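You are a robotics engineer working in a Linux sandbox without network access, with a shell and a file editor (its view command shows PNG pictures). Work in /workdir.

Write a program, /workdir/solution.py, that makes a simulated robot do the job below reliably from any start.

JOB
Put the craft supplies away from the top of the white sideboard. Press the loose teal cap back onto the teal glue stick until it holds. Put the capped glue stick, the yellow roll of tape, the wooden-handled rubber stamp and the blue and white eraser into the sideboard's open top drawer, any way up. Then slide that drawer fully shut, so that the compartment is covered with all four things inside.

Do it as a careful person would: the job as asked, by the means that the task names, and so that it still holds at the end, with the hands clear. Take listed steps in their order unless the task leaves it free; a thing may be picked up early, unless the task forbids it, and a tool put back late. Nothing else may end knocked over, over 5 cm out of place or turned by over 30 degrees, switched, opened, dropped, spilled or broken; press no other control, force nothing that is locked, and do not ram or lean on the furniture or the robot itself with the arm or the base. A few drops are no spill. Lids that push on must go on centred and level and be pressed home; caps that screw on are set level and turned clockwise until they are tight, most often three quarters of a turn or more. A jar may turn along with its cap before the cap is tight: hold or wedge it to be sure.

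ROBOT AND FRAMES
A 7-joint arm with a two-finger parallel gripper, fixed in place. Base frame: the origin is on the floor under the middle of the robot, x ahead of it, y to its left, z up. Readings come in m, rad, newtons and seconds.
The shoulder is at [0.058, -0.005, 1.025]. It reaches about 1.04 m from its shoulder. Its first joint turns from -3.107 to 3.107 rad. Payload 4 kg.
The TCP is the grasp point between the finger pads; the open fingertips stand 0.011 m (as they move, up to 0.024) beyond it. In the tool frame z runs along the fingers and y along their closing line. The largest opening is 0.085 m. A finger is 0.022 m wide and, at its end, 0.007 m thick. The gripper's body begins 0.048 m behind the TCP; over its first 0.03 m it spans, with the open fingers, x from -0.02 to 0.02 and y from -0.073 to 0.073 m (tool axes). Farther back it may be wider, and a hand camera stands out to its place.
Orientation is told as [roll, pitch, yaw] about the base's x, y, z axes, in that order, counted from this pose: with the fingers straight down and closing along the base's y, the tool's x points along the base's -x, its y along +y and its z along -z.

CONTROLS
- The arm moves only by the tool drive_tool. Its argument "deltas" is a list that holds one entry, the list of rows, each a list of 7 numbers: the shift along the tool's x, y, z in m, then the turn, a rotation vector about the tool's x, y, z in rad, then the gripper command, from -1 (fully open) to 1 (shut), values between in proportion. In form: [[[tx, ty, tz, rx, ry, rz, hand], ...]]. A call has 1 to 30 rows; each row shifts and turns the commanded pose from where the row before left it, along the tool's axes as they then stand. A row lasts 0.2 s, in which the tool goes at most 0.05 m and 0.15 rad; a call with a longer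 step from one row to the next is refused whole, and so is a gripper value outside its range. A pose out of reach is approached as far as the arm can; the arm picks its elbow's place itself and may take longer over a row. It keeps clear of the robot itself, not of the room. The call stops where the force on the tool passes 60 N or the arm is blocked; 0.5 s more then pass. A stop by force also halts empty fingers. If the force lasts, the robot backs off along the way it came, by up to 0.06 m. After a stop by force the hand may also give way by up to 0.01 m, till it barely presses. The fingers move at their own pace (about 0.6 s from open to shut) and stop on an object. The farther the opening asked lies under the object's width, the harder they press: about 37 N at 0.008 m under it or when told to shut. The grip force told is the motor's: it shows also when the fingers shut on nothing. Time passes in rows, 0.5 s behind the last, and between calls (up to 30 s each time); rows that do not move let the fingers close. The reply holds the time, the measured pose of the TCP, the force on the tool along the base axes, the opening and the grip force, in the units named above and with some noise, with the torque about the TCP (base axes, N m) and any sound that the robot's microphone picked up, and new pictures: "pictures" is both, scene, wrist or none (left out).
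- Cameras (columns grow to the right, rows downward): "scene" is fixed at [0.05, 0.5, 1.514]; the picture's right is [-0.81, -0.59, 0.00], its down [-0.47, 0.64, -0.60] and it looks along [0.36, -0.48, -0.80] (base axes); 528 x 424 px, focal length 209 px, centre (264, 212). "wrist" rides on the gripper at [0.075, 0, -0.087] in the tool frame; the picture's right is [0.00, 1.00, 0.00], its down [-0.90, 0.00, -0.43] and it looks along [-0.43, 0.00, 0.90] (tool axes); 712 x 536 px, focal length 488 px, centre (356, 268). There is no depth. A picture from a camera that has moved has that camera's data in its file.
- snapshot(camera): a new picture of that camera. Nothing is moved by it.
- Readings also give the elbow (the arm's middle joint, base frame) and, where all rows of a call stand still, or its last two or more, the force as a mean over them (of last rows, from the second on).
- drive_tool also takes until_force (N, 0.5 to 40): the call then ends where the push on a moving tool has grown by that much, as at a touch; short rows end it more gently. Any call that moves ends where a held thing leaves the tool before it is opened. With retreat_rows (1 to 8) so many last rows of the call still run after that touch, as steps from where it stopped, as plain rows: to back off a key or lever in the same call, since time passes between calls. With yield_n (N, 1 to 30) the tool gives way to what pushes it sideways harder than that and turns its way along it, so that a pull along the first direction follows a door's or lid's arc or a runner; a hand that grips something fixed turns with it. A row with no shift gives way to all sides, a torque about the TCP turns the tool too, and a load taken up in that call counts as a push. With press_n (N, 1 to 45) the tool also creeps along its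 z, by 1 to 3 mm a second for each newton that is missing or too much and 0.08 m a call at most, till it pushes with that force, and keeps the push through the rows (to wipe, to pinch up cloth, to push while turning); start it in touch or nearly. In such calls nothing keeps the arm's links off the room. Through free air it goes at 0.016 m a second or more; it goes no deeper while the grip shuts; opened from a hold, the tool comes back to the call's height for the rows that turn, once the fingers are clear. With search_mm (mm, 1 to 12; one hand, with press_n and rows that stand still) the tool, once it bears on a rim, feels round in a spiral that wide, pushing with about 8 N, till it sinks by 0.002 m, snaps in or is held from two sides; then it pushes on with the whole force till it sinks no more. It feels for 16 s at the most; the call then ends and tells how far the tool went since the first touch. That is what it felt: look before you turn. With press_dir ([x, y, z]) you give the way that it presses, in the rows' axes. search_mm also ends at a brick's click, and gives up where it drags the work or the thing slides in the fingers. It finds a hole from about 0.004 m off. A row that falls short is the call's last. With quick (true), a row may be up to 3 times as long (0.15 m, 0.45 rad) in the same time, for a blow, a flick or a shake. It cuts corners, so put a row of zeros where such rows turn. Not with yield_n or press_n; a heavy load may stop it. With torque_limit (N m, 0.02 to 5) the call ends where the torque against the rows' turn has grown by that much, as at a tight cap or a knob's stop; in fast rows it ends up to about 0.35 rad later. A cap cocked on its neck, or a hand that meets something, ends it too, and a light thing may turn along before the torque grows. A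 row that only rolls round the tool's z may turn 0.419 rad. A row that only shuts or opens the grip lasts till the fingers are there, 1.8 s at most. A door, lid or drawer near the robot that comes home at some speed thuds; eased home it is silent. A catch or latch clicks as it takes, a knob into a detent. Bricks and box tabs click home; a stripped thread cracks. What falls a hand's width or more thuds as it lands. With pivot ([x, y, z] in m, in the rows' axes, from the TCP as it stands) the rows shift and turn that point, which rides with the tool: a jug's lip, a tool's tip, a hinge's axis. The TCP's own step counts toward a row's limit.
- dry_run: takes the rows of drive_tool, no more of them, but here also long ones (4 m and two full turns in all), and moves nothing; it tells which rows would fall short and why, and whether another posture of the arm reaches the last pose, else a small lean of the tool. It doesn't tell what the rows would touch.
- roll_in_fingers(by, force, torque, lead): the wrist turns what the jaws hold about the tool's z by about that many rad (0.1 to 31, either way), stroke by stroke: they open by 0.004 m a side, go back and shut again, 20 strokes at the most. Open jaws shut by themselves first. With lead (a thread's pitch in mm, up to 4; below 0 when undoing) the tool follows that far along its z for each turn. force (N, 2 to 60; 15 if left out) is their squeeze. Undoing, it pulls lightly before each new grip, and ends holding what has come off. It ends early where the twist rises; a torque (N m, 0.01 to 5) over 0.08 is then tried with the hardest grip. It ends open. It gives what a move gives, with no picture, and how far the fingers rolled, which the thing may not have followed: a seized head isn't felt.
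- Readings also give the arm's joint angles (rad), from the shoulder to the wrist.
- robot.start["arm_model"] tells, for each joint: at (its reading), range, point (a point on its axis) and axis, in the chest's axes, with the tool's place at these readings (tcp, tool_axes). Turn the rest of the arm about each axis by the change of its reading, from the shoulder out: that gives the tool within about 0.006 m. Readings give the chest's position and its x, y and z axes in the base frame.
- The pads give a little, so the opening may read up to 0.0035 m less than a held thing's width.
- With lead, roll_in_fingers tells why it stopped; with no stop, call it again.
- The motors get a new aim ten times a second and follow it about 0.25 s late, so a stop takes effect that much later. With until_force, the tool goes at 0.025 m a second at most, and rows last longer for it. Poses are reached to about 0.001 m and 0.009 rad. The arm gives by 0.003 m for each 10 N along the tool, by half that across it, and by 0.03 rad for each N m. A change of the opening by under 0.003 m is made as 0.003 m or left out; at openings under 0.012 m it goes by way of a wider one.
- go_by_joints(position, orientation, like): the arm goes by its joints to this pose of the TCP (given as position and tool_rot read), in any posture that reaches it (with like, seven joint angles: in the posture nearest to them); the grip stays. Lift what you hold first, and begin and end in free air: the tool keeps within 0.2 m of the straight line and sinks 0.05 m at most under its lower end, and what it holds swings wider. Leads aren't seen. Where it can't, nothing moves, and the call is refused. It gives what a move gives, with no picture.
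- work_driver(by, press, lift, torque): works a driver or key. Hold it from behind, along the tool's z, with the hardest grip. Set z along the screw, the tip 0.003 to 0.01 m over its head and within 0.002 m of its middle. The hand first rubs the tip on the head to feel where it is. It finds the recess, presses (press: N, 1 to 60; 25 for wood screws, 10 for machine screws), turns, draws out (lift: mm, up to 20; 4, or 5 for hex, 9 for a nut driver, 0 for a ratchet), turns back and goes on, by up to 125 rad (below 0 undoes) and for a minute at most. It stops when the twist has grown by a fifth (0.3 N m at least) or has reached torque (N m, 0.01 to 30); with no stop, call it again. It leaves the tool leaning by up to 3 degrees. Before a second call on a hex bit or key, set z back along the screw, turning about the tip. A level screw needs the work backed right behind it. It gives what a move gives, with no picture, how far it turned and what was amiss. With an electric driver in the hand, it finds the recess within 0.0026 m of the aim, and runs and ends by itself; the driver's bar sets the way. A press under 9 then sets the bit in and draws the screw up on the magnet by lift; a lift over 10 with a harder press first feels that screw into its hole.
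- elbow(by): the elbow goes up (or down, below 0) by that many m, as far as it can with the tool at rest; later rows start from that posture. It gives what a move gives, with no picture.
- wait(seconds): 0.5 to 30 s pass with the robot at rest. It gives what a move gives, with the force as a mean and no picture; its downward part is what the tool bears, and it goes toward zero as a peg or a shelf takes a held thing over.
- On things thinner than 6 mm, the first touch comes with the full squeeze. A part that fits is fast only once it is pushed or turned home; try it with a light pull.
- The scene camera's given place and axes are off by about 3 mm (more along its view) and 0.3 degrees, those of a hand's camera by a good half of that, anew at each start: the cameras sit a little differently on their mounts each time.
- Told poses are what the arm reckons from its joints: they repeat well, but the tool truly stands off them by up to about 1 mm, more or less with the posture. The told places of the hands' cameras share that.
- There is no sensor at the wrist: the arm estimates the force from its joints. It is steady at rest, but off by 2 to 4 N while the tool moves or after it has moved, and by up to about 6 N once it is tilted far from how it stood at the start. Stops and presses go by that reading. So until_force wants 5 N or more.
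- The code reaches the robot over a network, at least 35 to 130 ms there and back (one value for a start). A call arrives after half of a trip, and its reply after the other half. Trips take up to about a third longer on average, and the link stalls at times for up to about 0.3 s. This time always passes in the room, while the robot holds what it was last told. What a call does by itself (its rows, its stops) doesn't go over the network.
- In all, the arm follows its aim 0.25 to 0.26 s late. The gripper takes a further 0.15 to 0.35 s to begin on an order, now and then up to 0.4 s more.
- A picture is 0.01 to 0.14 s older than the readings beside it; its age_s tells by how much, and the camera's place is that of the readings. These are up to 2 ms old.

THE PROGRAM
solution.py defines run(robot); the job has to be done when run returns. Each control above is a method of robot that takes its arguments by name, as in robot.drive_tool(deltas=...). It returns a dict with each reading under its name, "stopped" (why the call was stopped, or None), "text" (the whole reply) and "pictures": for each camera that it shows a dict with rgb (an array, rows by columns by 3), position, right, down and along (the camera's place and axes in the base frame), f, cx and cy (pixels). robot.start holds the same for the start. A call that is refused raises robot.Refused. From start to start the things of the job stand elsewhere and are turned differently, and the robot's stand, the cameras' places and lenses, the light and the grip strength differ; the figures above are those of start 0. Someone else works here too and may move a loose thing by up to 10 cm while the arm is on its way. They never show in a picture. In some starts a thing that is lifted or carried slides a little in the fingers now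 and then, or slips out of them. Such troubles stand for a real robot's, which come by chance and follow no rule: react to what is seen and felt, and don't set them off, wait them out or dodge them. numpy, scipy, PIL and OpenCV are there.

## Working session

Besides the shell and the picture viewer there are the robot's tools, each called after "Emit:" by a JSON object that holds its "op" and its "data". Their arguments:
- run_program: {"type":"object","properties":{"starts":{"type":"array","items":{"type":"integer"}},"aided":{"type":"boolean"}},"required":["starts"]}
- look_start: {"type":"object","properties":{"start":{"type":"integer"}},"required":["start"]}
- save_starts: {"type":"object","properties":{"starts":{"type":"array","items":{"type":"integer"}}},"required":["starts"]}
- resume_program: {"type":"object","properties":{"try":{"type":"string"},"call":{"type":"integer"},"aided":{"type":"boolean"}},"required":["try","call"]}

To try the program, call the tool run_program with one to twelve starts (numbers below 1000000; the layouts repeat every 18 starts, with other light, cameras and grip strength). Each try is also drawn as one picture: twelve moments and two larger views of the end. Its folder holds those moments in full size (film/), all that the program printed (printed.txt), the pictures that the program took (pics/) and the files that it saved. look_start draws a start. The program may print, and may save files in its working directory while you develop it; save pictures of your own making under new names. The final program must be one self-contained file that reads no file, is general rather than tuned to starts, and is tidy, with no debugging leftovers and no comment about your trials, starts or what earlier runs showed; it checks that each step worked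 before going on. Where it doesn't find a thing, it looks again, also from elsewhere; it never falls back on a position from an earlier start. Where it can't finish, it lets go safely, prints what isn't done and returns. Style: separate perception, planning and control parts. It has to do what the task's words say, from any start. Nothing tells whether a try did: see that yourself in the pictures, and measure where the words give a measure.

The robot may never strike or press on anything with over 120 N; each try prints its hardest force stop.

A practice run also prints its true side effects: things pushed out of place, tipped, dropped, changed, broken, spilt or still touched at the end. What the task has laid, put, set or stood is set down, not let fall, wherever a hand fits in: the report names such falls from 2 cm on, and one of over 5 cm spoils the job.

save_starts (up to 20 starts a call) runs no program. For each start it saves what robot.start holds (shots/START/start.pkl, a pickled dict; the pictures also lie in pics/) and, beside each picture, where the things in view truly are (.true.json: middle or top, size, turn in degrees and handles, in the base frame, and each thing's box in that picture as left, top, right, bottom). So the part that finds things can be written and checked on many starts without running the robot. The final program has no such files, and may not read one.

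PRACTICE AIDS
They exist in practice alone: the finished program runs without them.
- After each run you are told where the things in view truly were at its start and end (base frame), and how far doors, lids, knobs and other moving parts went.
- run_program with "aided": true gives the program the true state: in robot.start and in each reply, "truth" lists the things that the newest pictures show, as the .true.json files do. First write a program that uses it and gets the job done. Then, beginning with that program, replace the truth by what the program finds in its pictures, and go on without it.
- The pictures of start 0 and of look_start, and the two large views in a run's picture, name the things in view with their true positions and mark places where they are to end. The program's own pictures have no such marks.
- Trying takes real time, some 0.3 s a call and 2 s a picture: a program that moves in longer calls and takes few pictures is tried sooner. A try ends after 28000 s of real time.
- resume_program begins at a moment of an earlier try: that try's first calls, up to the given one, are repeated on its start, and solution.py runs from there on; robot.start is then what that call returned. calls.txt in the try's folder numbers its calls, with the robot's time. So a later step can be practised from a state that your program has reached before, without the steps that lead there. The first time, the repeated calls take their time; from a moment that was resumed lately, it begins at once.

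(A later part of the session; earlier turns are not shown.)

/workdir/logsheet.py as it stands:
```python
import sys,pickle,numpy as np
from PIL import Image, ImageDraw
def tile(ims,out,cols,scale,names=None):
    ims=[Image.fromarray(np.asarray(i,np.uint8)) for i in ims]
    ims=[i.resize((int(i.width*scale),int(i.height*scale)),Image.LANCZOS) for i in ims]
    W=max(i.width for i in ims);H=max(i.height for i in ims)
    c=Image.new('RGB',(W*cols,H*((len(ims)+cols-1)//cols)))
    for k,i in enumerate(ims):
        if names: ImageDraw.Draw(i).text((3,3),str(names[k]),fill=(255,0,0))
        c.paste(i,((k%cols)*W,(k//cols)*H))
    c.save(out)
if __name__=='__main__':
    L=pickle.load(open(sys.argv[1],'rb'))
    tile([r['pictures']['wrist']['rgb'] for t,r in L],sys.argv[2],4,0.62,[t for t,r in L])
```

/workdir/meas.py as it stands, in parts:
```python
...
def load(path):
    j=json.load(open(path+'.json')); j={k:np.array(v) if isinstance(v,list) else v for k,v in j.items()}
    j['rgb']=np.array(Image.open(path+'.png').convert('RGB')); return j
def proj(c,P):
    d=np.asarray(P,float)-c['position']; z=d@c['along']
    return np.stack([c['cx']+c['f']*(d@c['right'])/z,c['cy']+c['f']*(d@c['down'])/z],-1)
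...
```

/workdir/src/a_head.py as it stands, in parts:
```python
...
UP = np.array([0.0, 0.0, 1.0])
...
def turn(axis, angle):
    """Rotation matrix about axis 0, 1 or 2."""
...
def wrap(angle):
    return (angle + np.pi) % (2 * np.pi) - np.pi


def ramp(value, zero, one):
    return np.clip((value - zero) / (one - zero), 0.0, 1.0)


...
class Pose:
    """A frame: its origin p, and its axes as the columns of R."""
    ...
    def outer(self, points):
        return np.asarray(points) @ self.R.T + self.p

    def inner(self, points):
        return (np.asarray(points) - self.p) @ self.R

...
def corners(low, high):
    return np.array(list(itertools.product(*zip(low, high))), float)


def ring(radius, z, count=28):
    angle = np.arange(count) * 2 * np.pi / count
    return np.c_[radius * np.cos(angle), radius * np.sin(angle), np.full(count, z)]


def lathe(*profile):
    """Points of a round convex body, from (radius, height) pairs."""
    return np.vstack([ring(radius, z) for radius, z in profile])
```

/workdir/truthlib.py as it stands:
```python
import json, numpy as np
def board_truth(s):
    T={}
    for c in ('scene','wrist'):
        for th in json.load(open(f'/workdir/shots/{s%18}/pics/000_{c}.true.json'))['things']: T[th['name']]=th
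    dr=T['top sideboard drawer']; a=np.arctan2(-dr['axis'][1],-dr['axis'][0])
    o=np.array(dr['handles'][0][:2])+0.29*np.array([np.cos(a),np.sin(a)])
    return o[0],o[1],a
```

View /workdir/v/a.png

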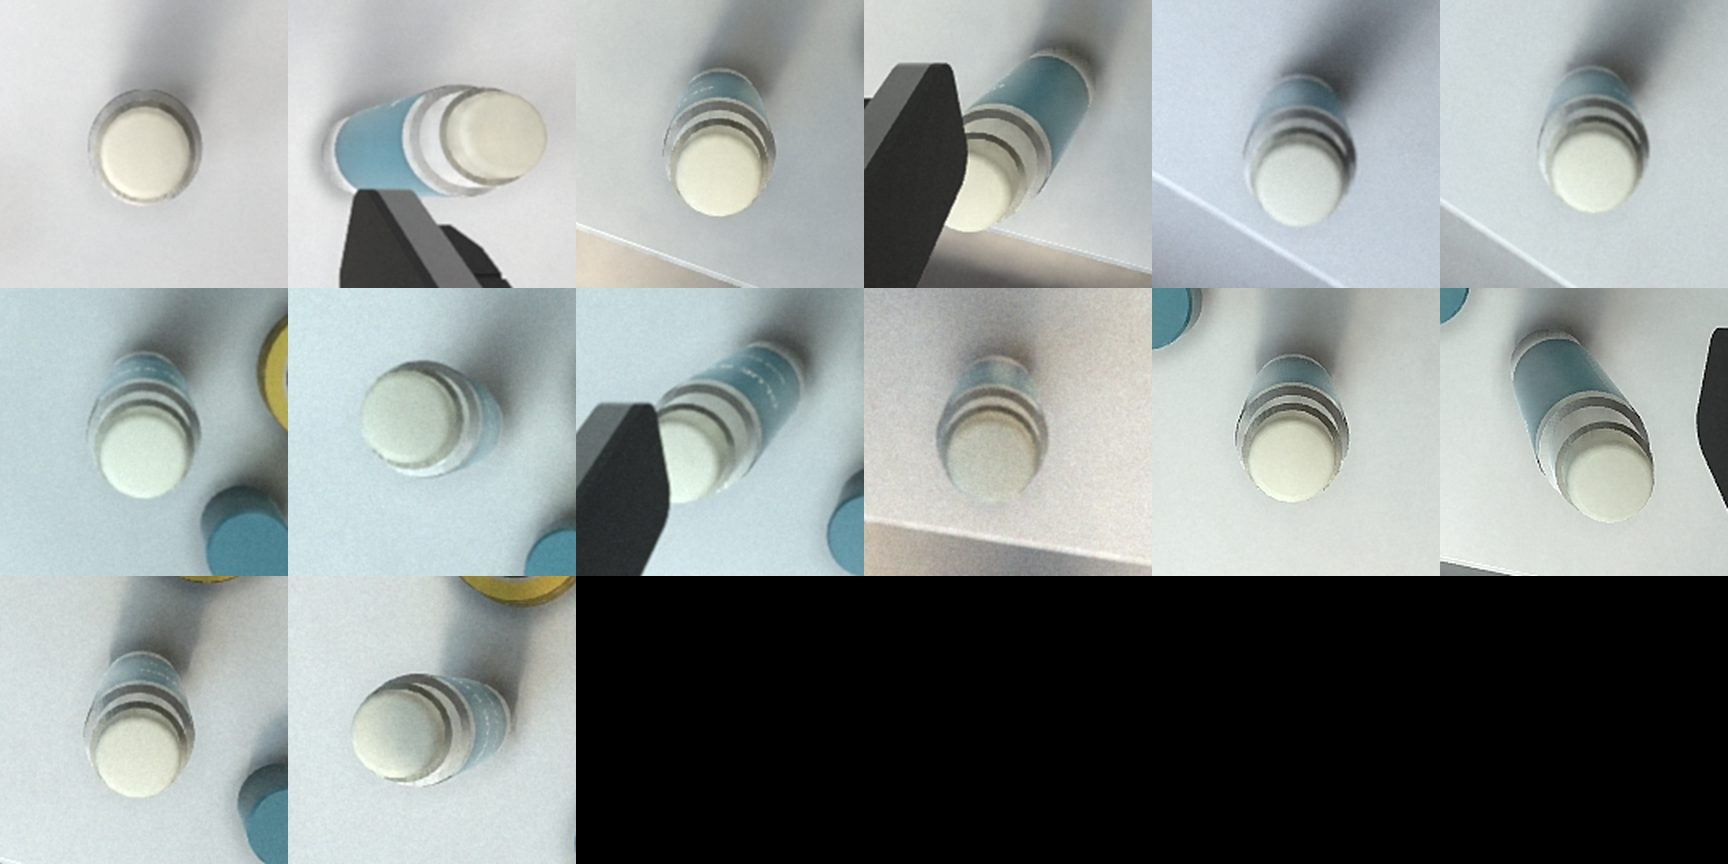

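```bash
cd /workdir && python - <<'E'
import pickle,numpy as np,cv2
from meas import *
from logsheet import tile
ims=[];N=[]
for n in ('024','026','029','030','031','034','037','041'):
    c=load(f'runs/005_start2/pics/{n}_wrist'); ims.append(c['rgb'][150:536,130:580]);N.append(n)
tile(ims,'v/a.png',4,1.0,N)
E
```

```text
(no output)
```

View /workdir/v/a.png

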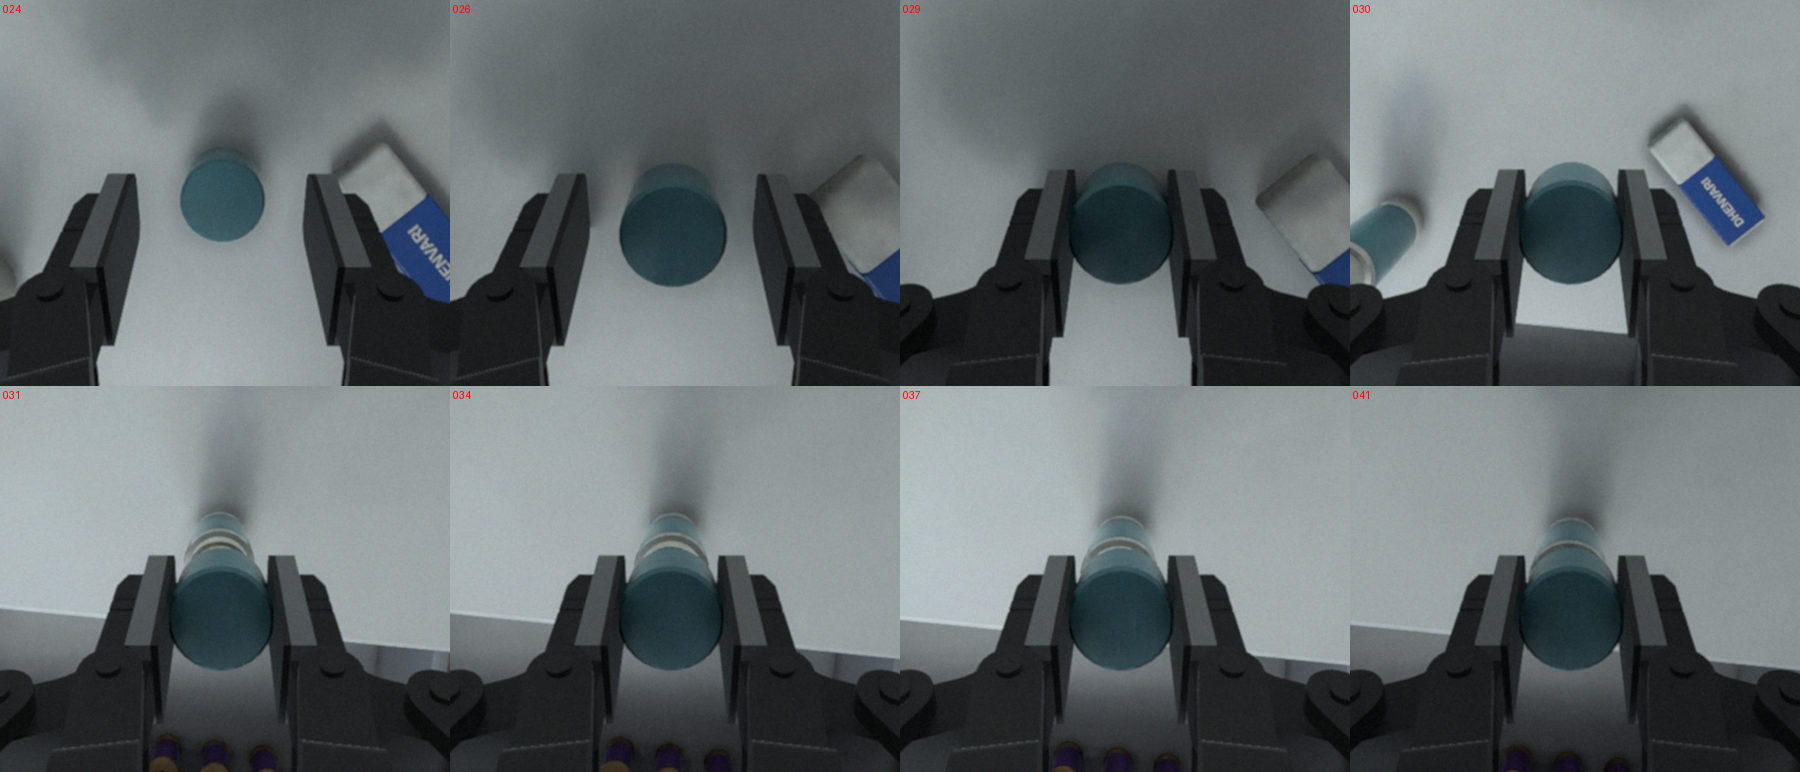

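```bash
cd /workdir && python - <<'E'
import pickle,numpy as np
print({tuple(np.round(pickle.load(open(f'shots/{s}/start.pkl','rb'))['chest position'],3)) for s in range(18)})
print([ (round(pickle.load(open(f'shots/{s}/start.pkl','rb'))['pictures']['wrist']['f']),round(pickle.load(open(f'shots/{s}/start.pkl','rb'))['pictures']['scene']['f'])) for s in range(18)])
import json
S={}
for s in range(18):
    for c in ('scene','wrist'):
        for th in json.load(open(f'/workdir/shots/{s%18}/pics/000_{c}.true.json'))['things']:
            if 'size' in th: S.setdefault(th['name'],set()).add(tuple(th['size']))
for k,v in S.items(): print(k,v)
E
python - <<'E'
import pickle,numpy as np,cv2,sys
sys.path.insert(0,'/workdir')
from meas import *
from logsheet import tile
ims=[]
for s,name in [(0,'rubber stamp'),(8,'rubber stamp'),(9,'rubber stamp'),(4,'rubber stamp'),(8,'washi tape roll'),(8,'eraser')]:
    L=pickle.load(open(f'/workdir/runs/008_start{s}/log.pkl','rb')); best=[]
    for t,r in L:
        T={t['name']:t for t in r['truth']}; c=r['pictures']['wrist']
        if name not in T: continue
        P=np.array(T[name]['centre']); q=proj(c,P).astype(int); d=P-c['position']; h=int(0.055*c['f']/(d@c['along']))
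        if not(h<q[0]<712-h and h<q[1]<536-h): continue
        im=cv2.resize(c['rgb'][q[1]-h:q[1]+h,q[0]-h:q[0]+h],(280,280),interpolation=cv2.INTER_CUBIC); best.append((np.hypot(*d[:2])/-d[2]*h,np.clip(im*(235/np.percentile(im,99)),0,255)))
    best.sort(key=lambda b:-b[0]); ims+=[b[1] for b in best[:2]]
tile(ims,'/workdir/v/a.png',6,1.0)
E
```

```text
{(np.float64(-0.0), np.float64(-0.0), np.float64(1.025))}
[(488, 209), (488, 206), (488, 253), (488, 258), (488, 238), (488, 210), (488, 205), (488, 209), (488, 264), (488, 211), (488, 233), (488, 265), (488, 260), (488, 252), (488, 251), (488, 273), (488, 254), (488, 210)]
glue stick {(0.025, 0.025, 0.084)}
washi tape roll {(0.042, 0.04, 0.015)}
top sideboard drawer inside {(0.404, 0.359)}
rubber stamp {(0.062, 0.032, 0.078)}
eraser {(0.062, 0.022, 0.012)}
glue stick cap {(0.026, 0.026, 0.024)}
```

View /workdir/v/a.png

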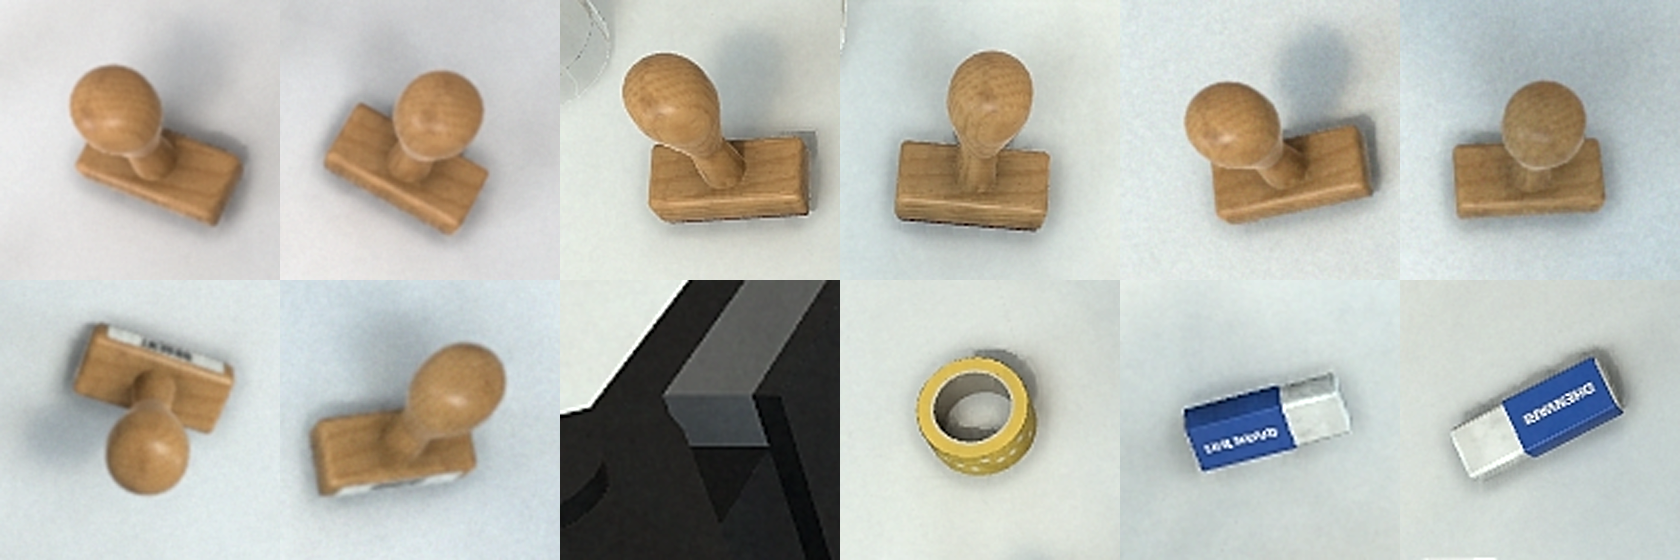

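```bash
cd /workdir && cat > src/b_models.py <<'E'


def arc(radius, z, count=72):
    """A level circle as an edge: its points and its tangents."""
    points = ring(radius, z, count)
    return points, np.cross(UP, points) / radius


def line(start, end, count):
    """A straight edge: its points and its tangents."""
    step = np.subtract(end, start)
    return np.linspace(start, end, count), np.tile(step / np.linalg.norm(step), (count, 1))


def joined(*edges):
    return tuple(np.vstack(part) for part in zip(*edges))


@dataclass
class Grip:
    """Where a thing may be taken: a point, the closing lines through it, and the width there."""
    point: tuple
    lines: np.ndarray
    width: float
    depth: float = 0.011    # how far up the pads the point should lie
    cost: float = 0.0


@dataclass(eq=False)
class Kind:
    """A kind of thing. Its frame has z up and the origin under its middle when it stands."""
    name: str
    colour: str
    parts: list             # convex bodies as (points, has the colour)
    stances: list           # ways to rest, as (rotation, period of its look about the vertical)
    grips: list
    round: bool = False

    def __post_init__(self):
        self.points = np.vstack([points for points, _ in self.parts])
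        self.low, self.high = self.points.min(0), self.points.max(0)
        self.middle = (self.low + self.high) / 2
        painted = np.vstack([points for points, coloured in self.parts if coloured])
        self.spot = (painted.min(0) + painted.max(0)) / 2
        self.span = float(np.linalg.norm(np.ptp(painted, axis=0)))

    def resting(self, stance, x, y, yaw, level):
        """Pose on a surface at that level, with the coloured part over (x, y)."""
        axes = turn(2, yaw) @ self.stances[stance][0]
        origin = np.array([x, y, 0.0]) - axes @ self.spot
        origin[2] = level - (self.points @ axes[2]).min()
        return Pose(origin, axes)


@dataclass(eq=False)
class Thing:
    kind: Kind
    pose: Pose
    likeness: float = 0.0

    @property
    def middle(self):
        return self.pose.outer(self.kind.middle)

    @property
    def foot(self):
        return float(self.pose.outer(self.kind.points)[:, 2].min())

    @property
    def upright(self):
        return self.pose.R[2, 2] > 0.9


X_LINE, Y_LINE, Z_LINE = np.eye(3)[:, None]
ANY_LINE = ring(1.0, 0.0, 36)[:18]
STANDING, ON_SIDE = np.eye(3), turn(0, np.pi / 2)
CAP_RADIUS, CAP_HEIGHT = 0.013, 0.024
GLUE_TOP, NECK_TOP, CAP_HOME = 0.0835, 0.076, 0.0665     # heights above the stick's foot
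STICK_BODY = [(lathe((0.0118, 0.0), (0.0118, 0.0135)), False),
              (lathe((0.0125, 0.0135), (0.0125, 0.0615)), True),
              (lathe((0.0125, 0.0615), (0.0125, 0.066)), False)]

CAP = Kind("cap", "teal", [(lathe((CAP_RADIUS, 0.0), (CAP_RADIUS, CAP_HEIGHT)), True)],
           [(STANDING, 0), (ON_SIDE, np.pi)], [Grip((0, 0, 0.013), ANY_LINE, 0.026)], round=True)
OPEN_STICK = Kind("open glue stick", "teal",
                  STICK_BODY + [(lathe((0.0107, 0.066), (0.0107, NECK_TOP), (0.009, GLUE_TOP)), False)],
                  [(STANDING, 0), (ON_SIDE, np.pi)], [Grip((0, 0, 0.05), ANY_LINE, 0.025)], round=True)
STICK = Kind("glue stick", "teal",
             STICK_BODY + [(lathe((CAP_RADIUS, CAP_HOME), (CAP_RADIUS, CAP_HOME + CAP_HEIGHT)), True)],
             [(STANDING, 0), (ON_SIDE, 2 * np.pi)],
             [Grip((0, 0, 0.07), ANY_LINE, 0.026, 0.016, 0.3), Grip((0, 0, 0.045), ANY_LINE, 0.025, 0.016)],
             round=True)
TAPE = Kind("tape", "yellow",
            [(lathe((0.0205, 0.0), (0.0205, 0.015)), True),
             (ring(0.0148, 0.0), False), (ring(0.0148, 0.015), False)],
            [(STANDING, 0), (ON_SIDE, np.pi)],
            [Grip((0, 0, 0.008), ANY_LINE, 0.041, 0.02), Grip((0, 0, 0.0075), Z_LINE, 0.015, 0.012, 0.5)],
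            round=True)
STAMP = Kind("stamp", "wood",
             [(corners((-0.031, -0.0125, 0.0), (0.031, 0.0125, 0.003)), False),
              (corners((-0.031, -0.0135, 0.003), (0.031, 0.0135, 0.018)), True),
              (lathe((0.0085, 0.018), (0.007, 0.04)), True),
              (lathe((0.007, 0.04), (0.0135, 0.051), (0.016, 0.061), (0.0145, 0.069), (0.009, 0.0755),
                     (0.002, 0.078)), True)],
             [(STANDING, np.pi), (turn(0, 1.52), 2 * np.pi), (turn(1, 1.9), 2 * np.pi)],
             [Grip((0, 0, 0.061), ANY_LINE, 0.032, 0.02)])
ERASER = Kind("eraser", "blue",
              [(corners((-0.031, -0.011, 0.0), (0.01, 0.011, 0.012)), True),
               (corners((0.01, -0.011, 0.0), (0.031, 0.011, 0.012)), False)],
              [(STANDING, np.pi), (ON_SIDE, np.pi)],
              [Grip((-0.003, 0, 0.006), Y_LINE, 0.022, 0.02), Grip((0, 0, 0.006), Z_LINE, 0.012, 0.02),
               Grip((0, 0, 0.006), X_LINE, 0.062, 0.02, 0.8)])


@dataclass
class Sideboard:
    """The frame lies on the floor under the top's front edge, on the drawer's middle line,
    with x into the sideboard. The drawer stands out by `opening`."""
    frame: Pose
    opening: float

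    TOP, DEPTH, HALF_LENGTH, FACE = 0.8, 0.45, 0.745, 0.012
    FLOOR, HALF_FLOOR, RAIL = 0.576, 0.202, (0.222, 0.725)
    PANEL_TOP, PANEL_FOOT, HALF_PANEL, PANEL_THICKNESS = 0.777, 0.55, 0.243, 0.018
    DOOR_KNOBS = ((-0.005, -0.276, 0.66), (-0.005, 0.276, 0.66))

    @classmethod
    def at(cls, heading, x, y, opening):
        """From its heading and the robot's place (x, y) in the sideboard's own frame."""
        axes = turn(2, heading)
        return cls(Pose(-axes @ [x, y, 0.0], axes), opening)

    @property
    def numbers(self):
        return np.array([self.heading, *self.frame.inner(np.zeros(3))[:2], self.opening])

    @property
    def heading(self):
        return float(np.arctan2(self.frame.R[1, 0], self.frame.R[0, 0]))

    @property
    def panel(self):
        """x of the outer face of the drawer's front panel."""
        return self.FACE - self.opening

    def over_top(self, points, margin=0.0):
        x, y, _ = self.frame.inner(points).T
        return (x > margin) & (x < self.DEPTH - margin) & (np.abs(y) < self.HALF_LENGTH - margin)

    def over_drawer(self, points, margin=0.0):
        x, y, _ = self.frame.inner(points).T
        return (x > self.panel + 0.03 + margin) & (x < 0.12) & (np.abs(y) < self.HALF_FLOOR - margin)


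def fingertip(opening):
    """How far the fingertips stand beyond the TCP."""
    return -0.033 + np.sqrt(0.057 ** 2 - (opening / 2 - 0.0063) ** 2)


def finger_boxes(opening):
    """Pads and their linkages in the tool frame, as (low, high) corners."""
    tip, half = fingertip(opening), opening / 2
    right = [((-0.011, half, tip - 0.038), (0.011, half + 0.007, tip)),
             ((-0.013, half + 0.004, tip - 0.06), (0.013, half + 0.018, tip - 0.018)),
             ((-0.02, half * 0.5, -0.075), (0.02, max(half + 0.03, 0.06), tip - 0.045))]
    return right + [((a[0], -b[1], a[2]), (b[0], -a[1], b[2])) for a, b in right]


HAND_BOXES = [((-0.036, -0.042, -0.3), (0.036, 0.042, -0.055)),      # body and wrist
              ((0.04, -0.016, -0.13), (0.098, 0.016, -0.078)),       # camera
              ((0.035, -0.047, -0.176), (0.075, 0.047, -0.146)),
              ((-0.06, -0.018, -0.12), (-0.035, 0.018, -0.07))]
E
cat > src/c_view.py <<'E'


# ======================================================================================
# Perception
# ======================================================================================

# Colours as log(red/green), log(blue/green) against white: direction, tolerance on it,
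# and the strength at which a pixel counts half.
COLOURS = {"teal": (2.98, 0.45, 0.23), "blue": (2.23, 0.3, 0.5),
           "yellow": (-1.38, 0.25, 0.42), "wood": (-0.85, 0.3, 0.3)}


def sample(image, pixels):
    """Bilinear values of an image at (column, row) positions."""
    pixels = np.clip(pixels, 0, np.array(image.shape[1::-1]) - 1.001)
    column, row = pixels.astype(int).T
    right, down = (pixels % 1).T.reshape(2, -1, *[1] * (image.ndim - 2))
    upper = image[row, column] * (1 - right) + image[row, column + 1] * right
    lower = image[row + 1, column] * (1 - right) + image[row + 1, column + 1] * right
    return upper * (1 - down) + lower * down


def fill_hull(image, pixels, value):
    hull = cv2.convexHull(np.round(np.clip(pixels, -4000, 4000) * 16).astype(np.int32))
    cv2.fillConvexPoly(image, hull, value, cv2.LINE_8, 4)


class View:
    """A picture with its camera. `covers` are convex bodies that stand in its way."""

    def __init__(self, picture, covers=()):
        self.rgb = np.asarray(picture["rgb"], np.float32)
        self.camera = Pose(np.array(picture["position"], float),
                           np.array([picture[axis] for axis in ("right", "down", "along")], float).T)
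        self.focal = float(picture["f"])
        self.centre = np.array([picture["cx"], picture["cy"]]) - 0.5
        self.size = np.array(self.rgb.shape[1::-1])
        self.clear = np.ones(self.rgb.shape[:2], np.uint8)
        for body in covers:
            fill_hull(self.clear, self.project(body), 0)
        self.clear = cv2.erode(self.clear, np.ones((5, 5), np.uint8))
        smooth = cv2.GaussianBlur(self.rgb, (0, 0), 0.8)
        logs = np.log(smooth + 6)
        chroma = logs[..., ::2] - logs[..., 1:2]
        light = smooth.mean(2)
        few, few_light = chroma[::4, ::4].reshape(-1, 2), light[::4, ::4].ravel()
        strength = np.linalg.norm(few, axis=1)
        white = strength <= max(0.3, np.percentile(strength, 10))
        white &= few_light >= np.percentile(few_light[white], 70)
        self.chroma = chroma - np.median(few[white], axis=0)
        self.light = light / np.median(few_light[white])
        self._maps = {}

    def project(self, points):
        local = self.camera.inner(points)
        return self.centre + self.focal * local[..., :2] / np.maximum(local[..., 2:], 0.005)

    def rays(self, pixels):
        flat = (np.atleast_2d(pixels) - self.centre) / self.focal
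        return np.c_[flat, np.ones(len(flat))] @ self.camera.R.T

    def at_level(self, pixels, level):
        rays = self.rays(pixels)
        return self.camera.p + rays * (level - self.camera.p[2]) / np.minimum(rays[:, 2:], -1e-3)

    def scale(self, point):
        """Pixels to the metre at a point."""
        return self.focal / max(self.camera.inner(point)[2], 0.02)

    def shows(self, points):
        pixels = self.project(np.atleast_2d(points))
        within = ((pixels >= 2) & (pixels < self.size - 3)).all(1)
        column, row = np.where(within[:, None], pixels, 0).astype(int).T
        return within & (self.clear[row, column] > 0)

    def colour(self, name):
        """How surely each pixel has that colour, from 0 to 1."""
        if name not in self._maps:
            direction, tolerance, half = COLOURS[name]
            off = np.abs(wrap(np.arctan2(self.chroma[..., 1], self.chroma[..., 0]) - direction))
            self._maps[name] = (ramp(np.linalg.norm(self.chroma, axis=2), 0.6 * half, 1.4 * half)
                                * ramp(off, 1.4 * tolerance, 0.8 * tolerance) * self.clear).astype(np.float32)
        return self._maps[name]

    def slopes(self, edge, pose, blur):
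        """Slope of the log colours across an edge, for its left side, and which points are seen."""
        if blur not in self._maps:
            logs = np.log(cv2.GaussianBlur(self.rgb, (0, 0), blur) + 12)
            self._maps[blur] = np.stack(np.gradient(logs, axis=(1, 0)), axis=-1) * np.float32(blur)
        points = pose.outer(edge[0])
        pixels = self.project(points)
        along = self.project(points + 1e-4 * edge[1] @ pose.R.T) - pixels
        across = along[:, ::-1] * [1, -1] / (np.linalg.norm(along, axis=1, keepdims=True) + 1e-12)
        return np.einsum("nck,nk->nc", sample(self._maps[blur], pixels), across), self.shows(points)

    def sharpness(self, edge, pose, blur, half=0.02):
        """How plainly each point of an edge shows, from 0 to 1, and which points are seen."""
        slopes, seen = self.slopes(edge, pose, blur)
        strength = np.sqrt((slopes ** 2).mean(1))
        return strength / (strength + half) * seen, seen
E
cat > build.py <<'E'
import sys,glob
src=''.join(open(f).read() for f in sorted(glob.glob('/workdir/src/[a-y]_*.py')))
open('/workdir/lib.py','w').write(src)
if len(sys.argv)>1:
    if sys.argv[1]=='dev': src+=open('/workdir/src/z_dev.py').read()
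    for f in sys.argv[2:]: src+=open(f).read()
    open('/workdir/solution.py','w').write(src)
E
cat > dev.py <<'E'
import pickle,sys,glob,time,os
sys.path.insert(0,'/workdir')
from lib import *
import lib
from truthlib import board_truth
from logsheet import tile
np.set_printoptions(suppress=True,linewidth=200,precision=4)
def pose_of(r): return Pose(np.array(r['position']),Rotation.from_euler('xyz',r['tool_rot']).as_matrix()@np.diag([-1.,1,-1]))
def view_of(r,cam='wrist'):
    t=pose_of(r); return View(r['pictures'][cam],[t.outer(corners(*b)) for b in finger_boxes(r['grip_width'])])
def true_board(s):
    x,y,a=board_truth(s); return Sideboard(Pose(np.array([x,y,0]),turn(2,a)),0.28)
NAMES={'glue stick cap':CAP,'glue stick':OPEN_STICK,'washi tape roll':TAPE,'rubber stamp':STAMP,'eraser':ERASER}
def true_things(L):
    T={}
    for _,r in L:
        for t in r.get('truth',[]):
            if t['name'] in NAMES: T[NAMES[t['name']]]=Thing(NAMES[t['name']],Pose(np.array([*t['centre'][:2],t['foot_top_z'][0]]),turn(2,np.radians(t['yaw']))))
    return T
def log(s): return pickle.load(open(sorted(glob.glob(f'/workdir/runs/00[89]_start{s}/log.pkl'))[-1],'rb'))
def draw(v,things=(),edges=(),gain=None,box=None,k=1):
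    im=v.rgb*(gain or 225/np.percentile(v.rgb,98)); x0,y0,x1,y1=box or (0,0,*v.size)
    im=np.clip(im,0,255).astype(np.uint8); im=np.pad(im,((400,400),(400,400),(0,0)))[y0+400:y1+400,x0+400:x1+400]
    im=cv2.resize(im,None,fx=k,fy=k,interpolation=cv2.INTER_CUBIC)
    f=lambda P:np.round(np.clip((v.project(P)-[x0,y0]+.5)*k-.5,-9000,9000)*16).astype(np.int32)
    for t in things:
        for P,c in t.kind.parts: cv2.polylines(im,[cv2.convexHull(f(t.pose.outer(P)))],True,(255,0,0) if c else (255,0,255),1,cv2.LINE_AA,4)
    for P in edges:
        for q in f(P): cv2.circle(im,tuple(map(int,q)),12,(255,0,0),-1,cv2.LINE_AA,4)
    return im
E
python build.py; cat > t1.py <<'E'
from dev import *
import matplotlib
E
python -c "import matplotlib" ; cat > t1.py <<'E'
from dev import *
ims=[]
for s in (0,1,3,4,5,7,8,9):
    L=log(s); T=true_things(L); V=[view_of(r) for t,r in L[3:]]
    out=[]
    for k,t in T.items():
        C=[]
        for v in V:
            m=np.zeros(v.clear.shape,np.uint8)
            for P,c in sorted(k.parts,key=lambda p:-np.linalg.norm(t.pose.outer(p[0].mean(0))-v.camera.p)): fill_hull(m,v.project(t.pose.outer(P)),int(c))
            m=cv2.erode(m,np.ones((5,5),np.uint8))&v.clear
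            if m.sum()>50: C.append(v.chroma[m>0][::max(1,int(m.sum())//300)])
        C=np.vstack(C); d=COLOURS[k.colour][0]; a=d+wrap(np.arctan2(C[:,1],C[:,0])-d)
        out.append(f"{k.name[:4]} a{np.percentile(a,[10,50,90]).round(2)} s{np.percentile(np.linalg.norm(C,axis=1),[10,50,90]).round(2)}")
    print(s,' '.join(out))
    if s in (1,3,7):
      for v in (V[0],V[2],V[3],V[4]):
        im=np.dstack([v.colour('wood')*255+v.colour('yellow')*255,v.colour('teal')*255+v.colour('yellow')*255+v.colour('wood')*90,v.colour('blue')*255+v.colour('teal')*200])+(v.light*60*(0.5+v.clear/2))[...,None]+(1-v.clear)[...,None]*[40,0,40]
        ims.append(np.clip(im,0,255))
tile(ims,'v/a.png',4,.6)
E
python t1.py
```

```text
0 open a[2.83 2.88 2.95] s[0.13 0.26 0.37] tape a[-1.35 -1.33 -1.26] s[0.37 0.62 0.69] stam a[-0.96 -0.93 -0.83] s[0.31 0.45 0.5 ] eras a[1.78 2.19 2.25] s[0.12 0.66 0.74] cap a[2.85 2.91 2.93] s[0.22 0.38 0.42]
1 open a[2.69 2.81 2.94] s[0.12 0.25 0.36] tape a[-1.44 -1.33 -1.3 ] s[0.41 0.63 0.7 ] stam a[-0.97 -0.95 -0.86] s[0.32 0.45 0.51] eras a[1.88 2.16 2.26] s[0.11 0.66 0.75] cap a[2.78 2.89 2.93] s[0.22 0.38 0.42]
3 open a[2.85 2.91 3.  ] s[0.06 0.22 0.33] tape a[-1.36 -1.34 -1.28] s[0.4  0.62 0.69] stam a[-0.98 -0.94 -0.85] s[0.15 0.47 0.51] eras a[1.78 2.18 2.29] s[0.13 0.65 0.79] cap a[2.88 2.91 2.94] s[0.25 0.41 0.45]
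4 open a[2.86 2.94 3.  ] s[0.08 0.25 0.34] tape a[-1.36 -1.34 -1.28] s[0.37 0.62 0.68] stam a[-0.98 -0.94 -0.87] s[0.34 0.48 0.53] eras a[1.82 2.19 2.27] s[0.15 0.68 0.78] cap a[2.87 2.92 2.95] s[0.21 0.4  0.44]
5 open a[2.84 2.93 3.17] s[0.05 0.22 0.37] tape a[-1.37 -1.34 -1.23] s[0.13 0.56 0.69] stam a[-0.98 -0.95 -0.87] s[0.34 0.46 0.5 ] cap a[2.85 2.91 2.95] s[0.2  0.39 0.43] eras a[1.78 2.17 2.26] s[0.1  0.63 0.76]
7 open a[2.63 2.84 2.96] s[0.05 0.19 0.3 ] tape a[-1.39 -1.34 -1.23] s[0.17 0.54 0.67] stam a[-1.01 -0.96 -0.88] s[0.29 0.42 0.5 ] eras a[1.74 2.11 2.26] s[0.08 0.58 0.78] cap a[2.76 2.87 2.96] s[0.2  0.38 0.42]
8 open a[2.78 2.87 2.97] s[0.12 0.2  0.33] tape a[-1.37 -1.34 -1.3 ] s[0.45 0.66 0.7 ] stam a[-0.98 -0.94 -0.8 ] s[0.1  0.43 0.5 ] eras a[1.95 2.23 2.29] s[0.19 0.71 0.8 ] cap a[2.87 2.92 2.95] s[0.24 0.4  0.42]
9 open a[2.78 2.94 3.37] s[0.05 0.17 0.35] tape a[-1.38 -1.32 -1.25] s[0.12 0.6  0.71] stam a[-1.02 -0.96 -0.88] s[0.31 0.45 0.51] eras a[1.77 2.2  2.28] s[0.08 0.67 0.79] cap a[2.86 2.93 3.01] s[0.14 0.35 0.43]Traceback (most recent call last):
  File "<string>", line 1, in <module>
    import matplotlib
ModuleNotFoundError: No module named 'matplotlib'
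```

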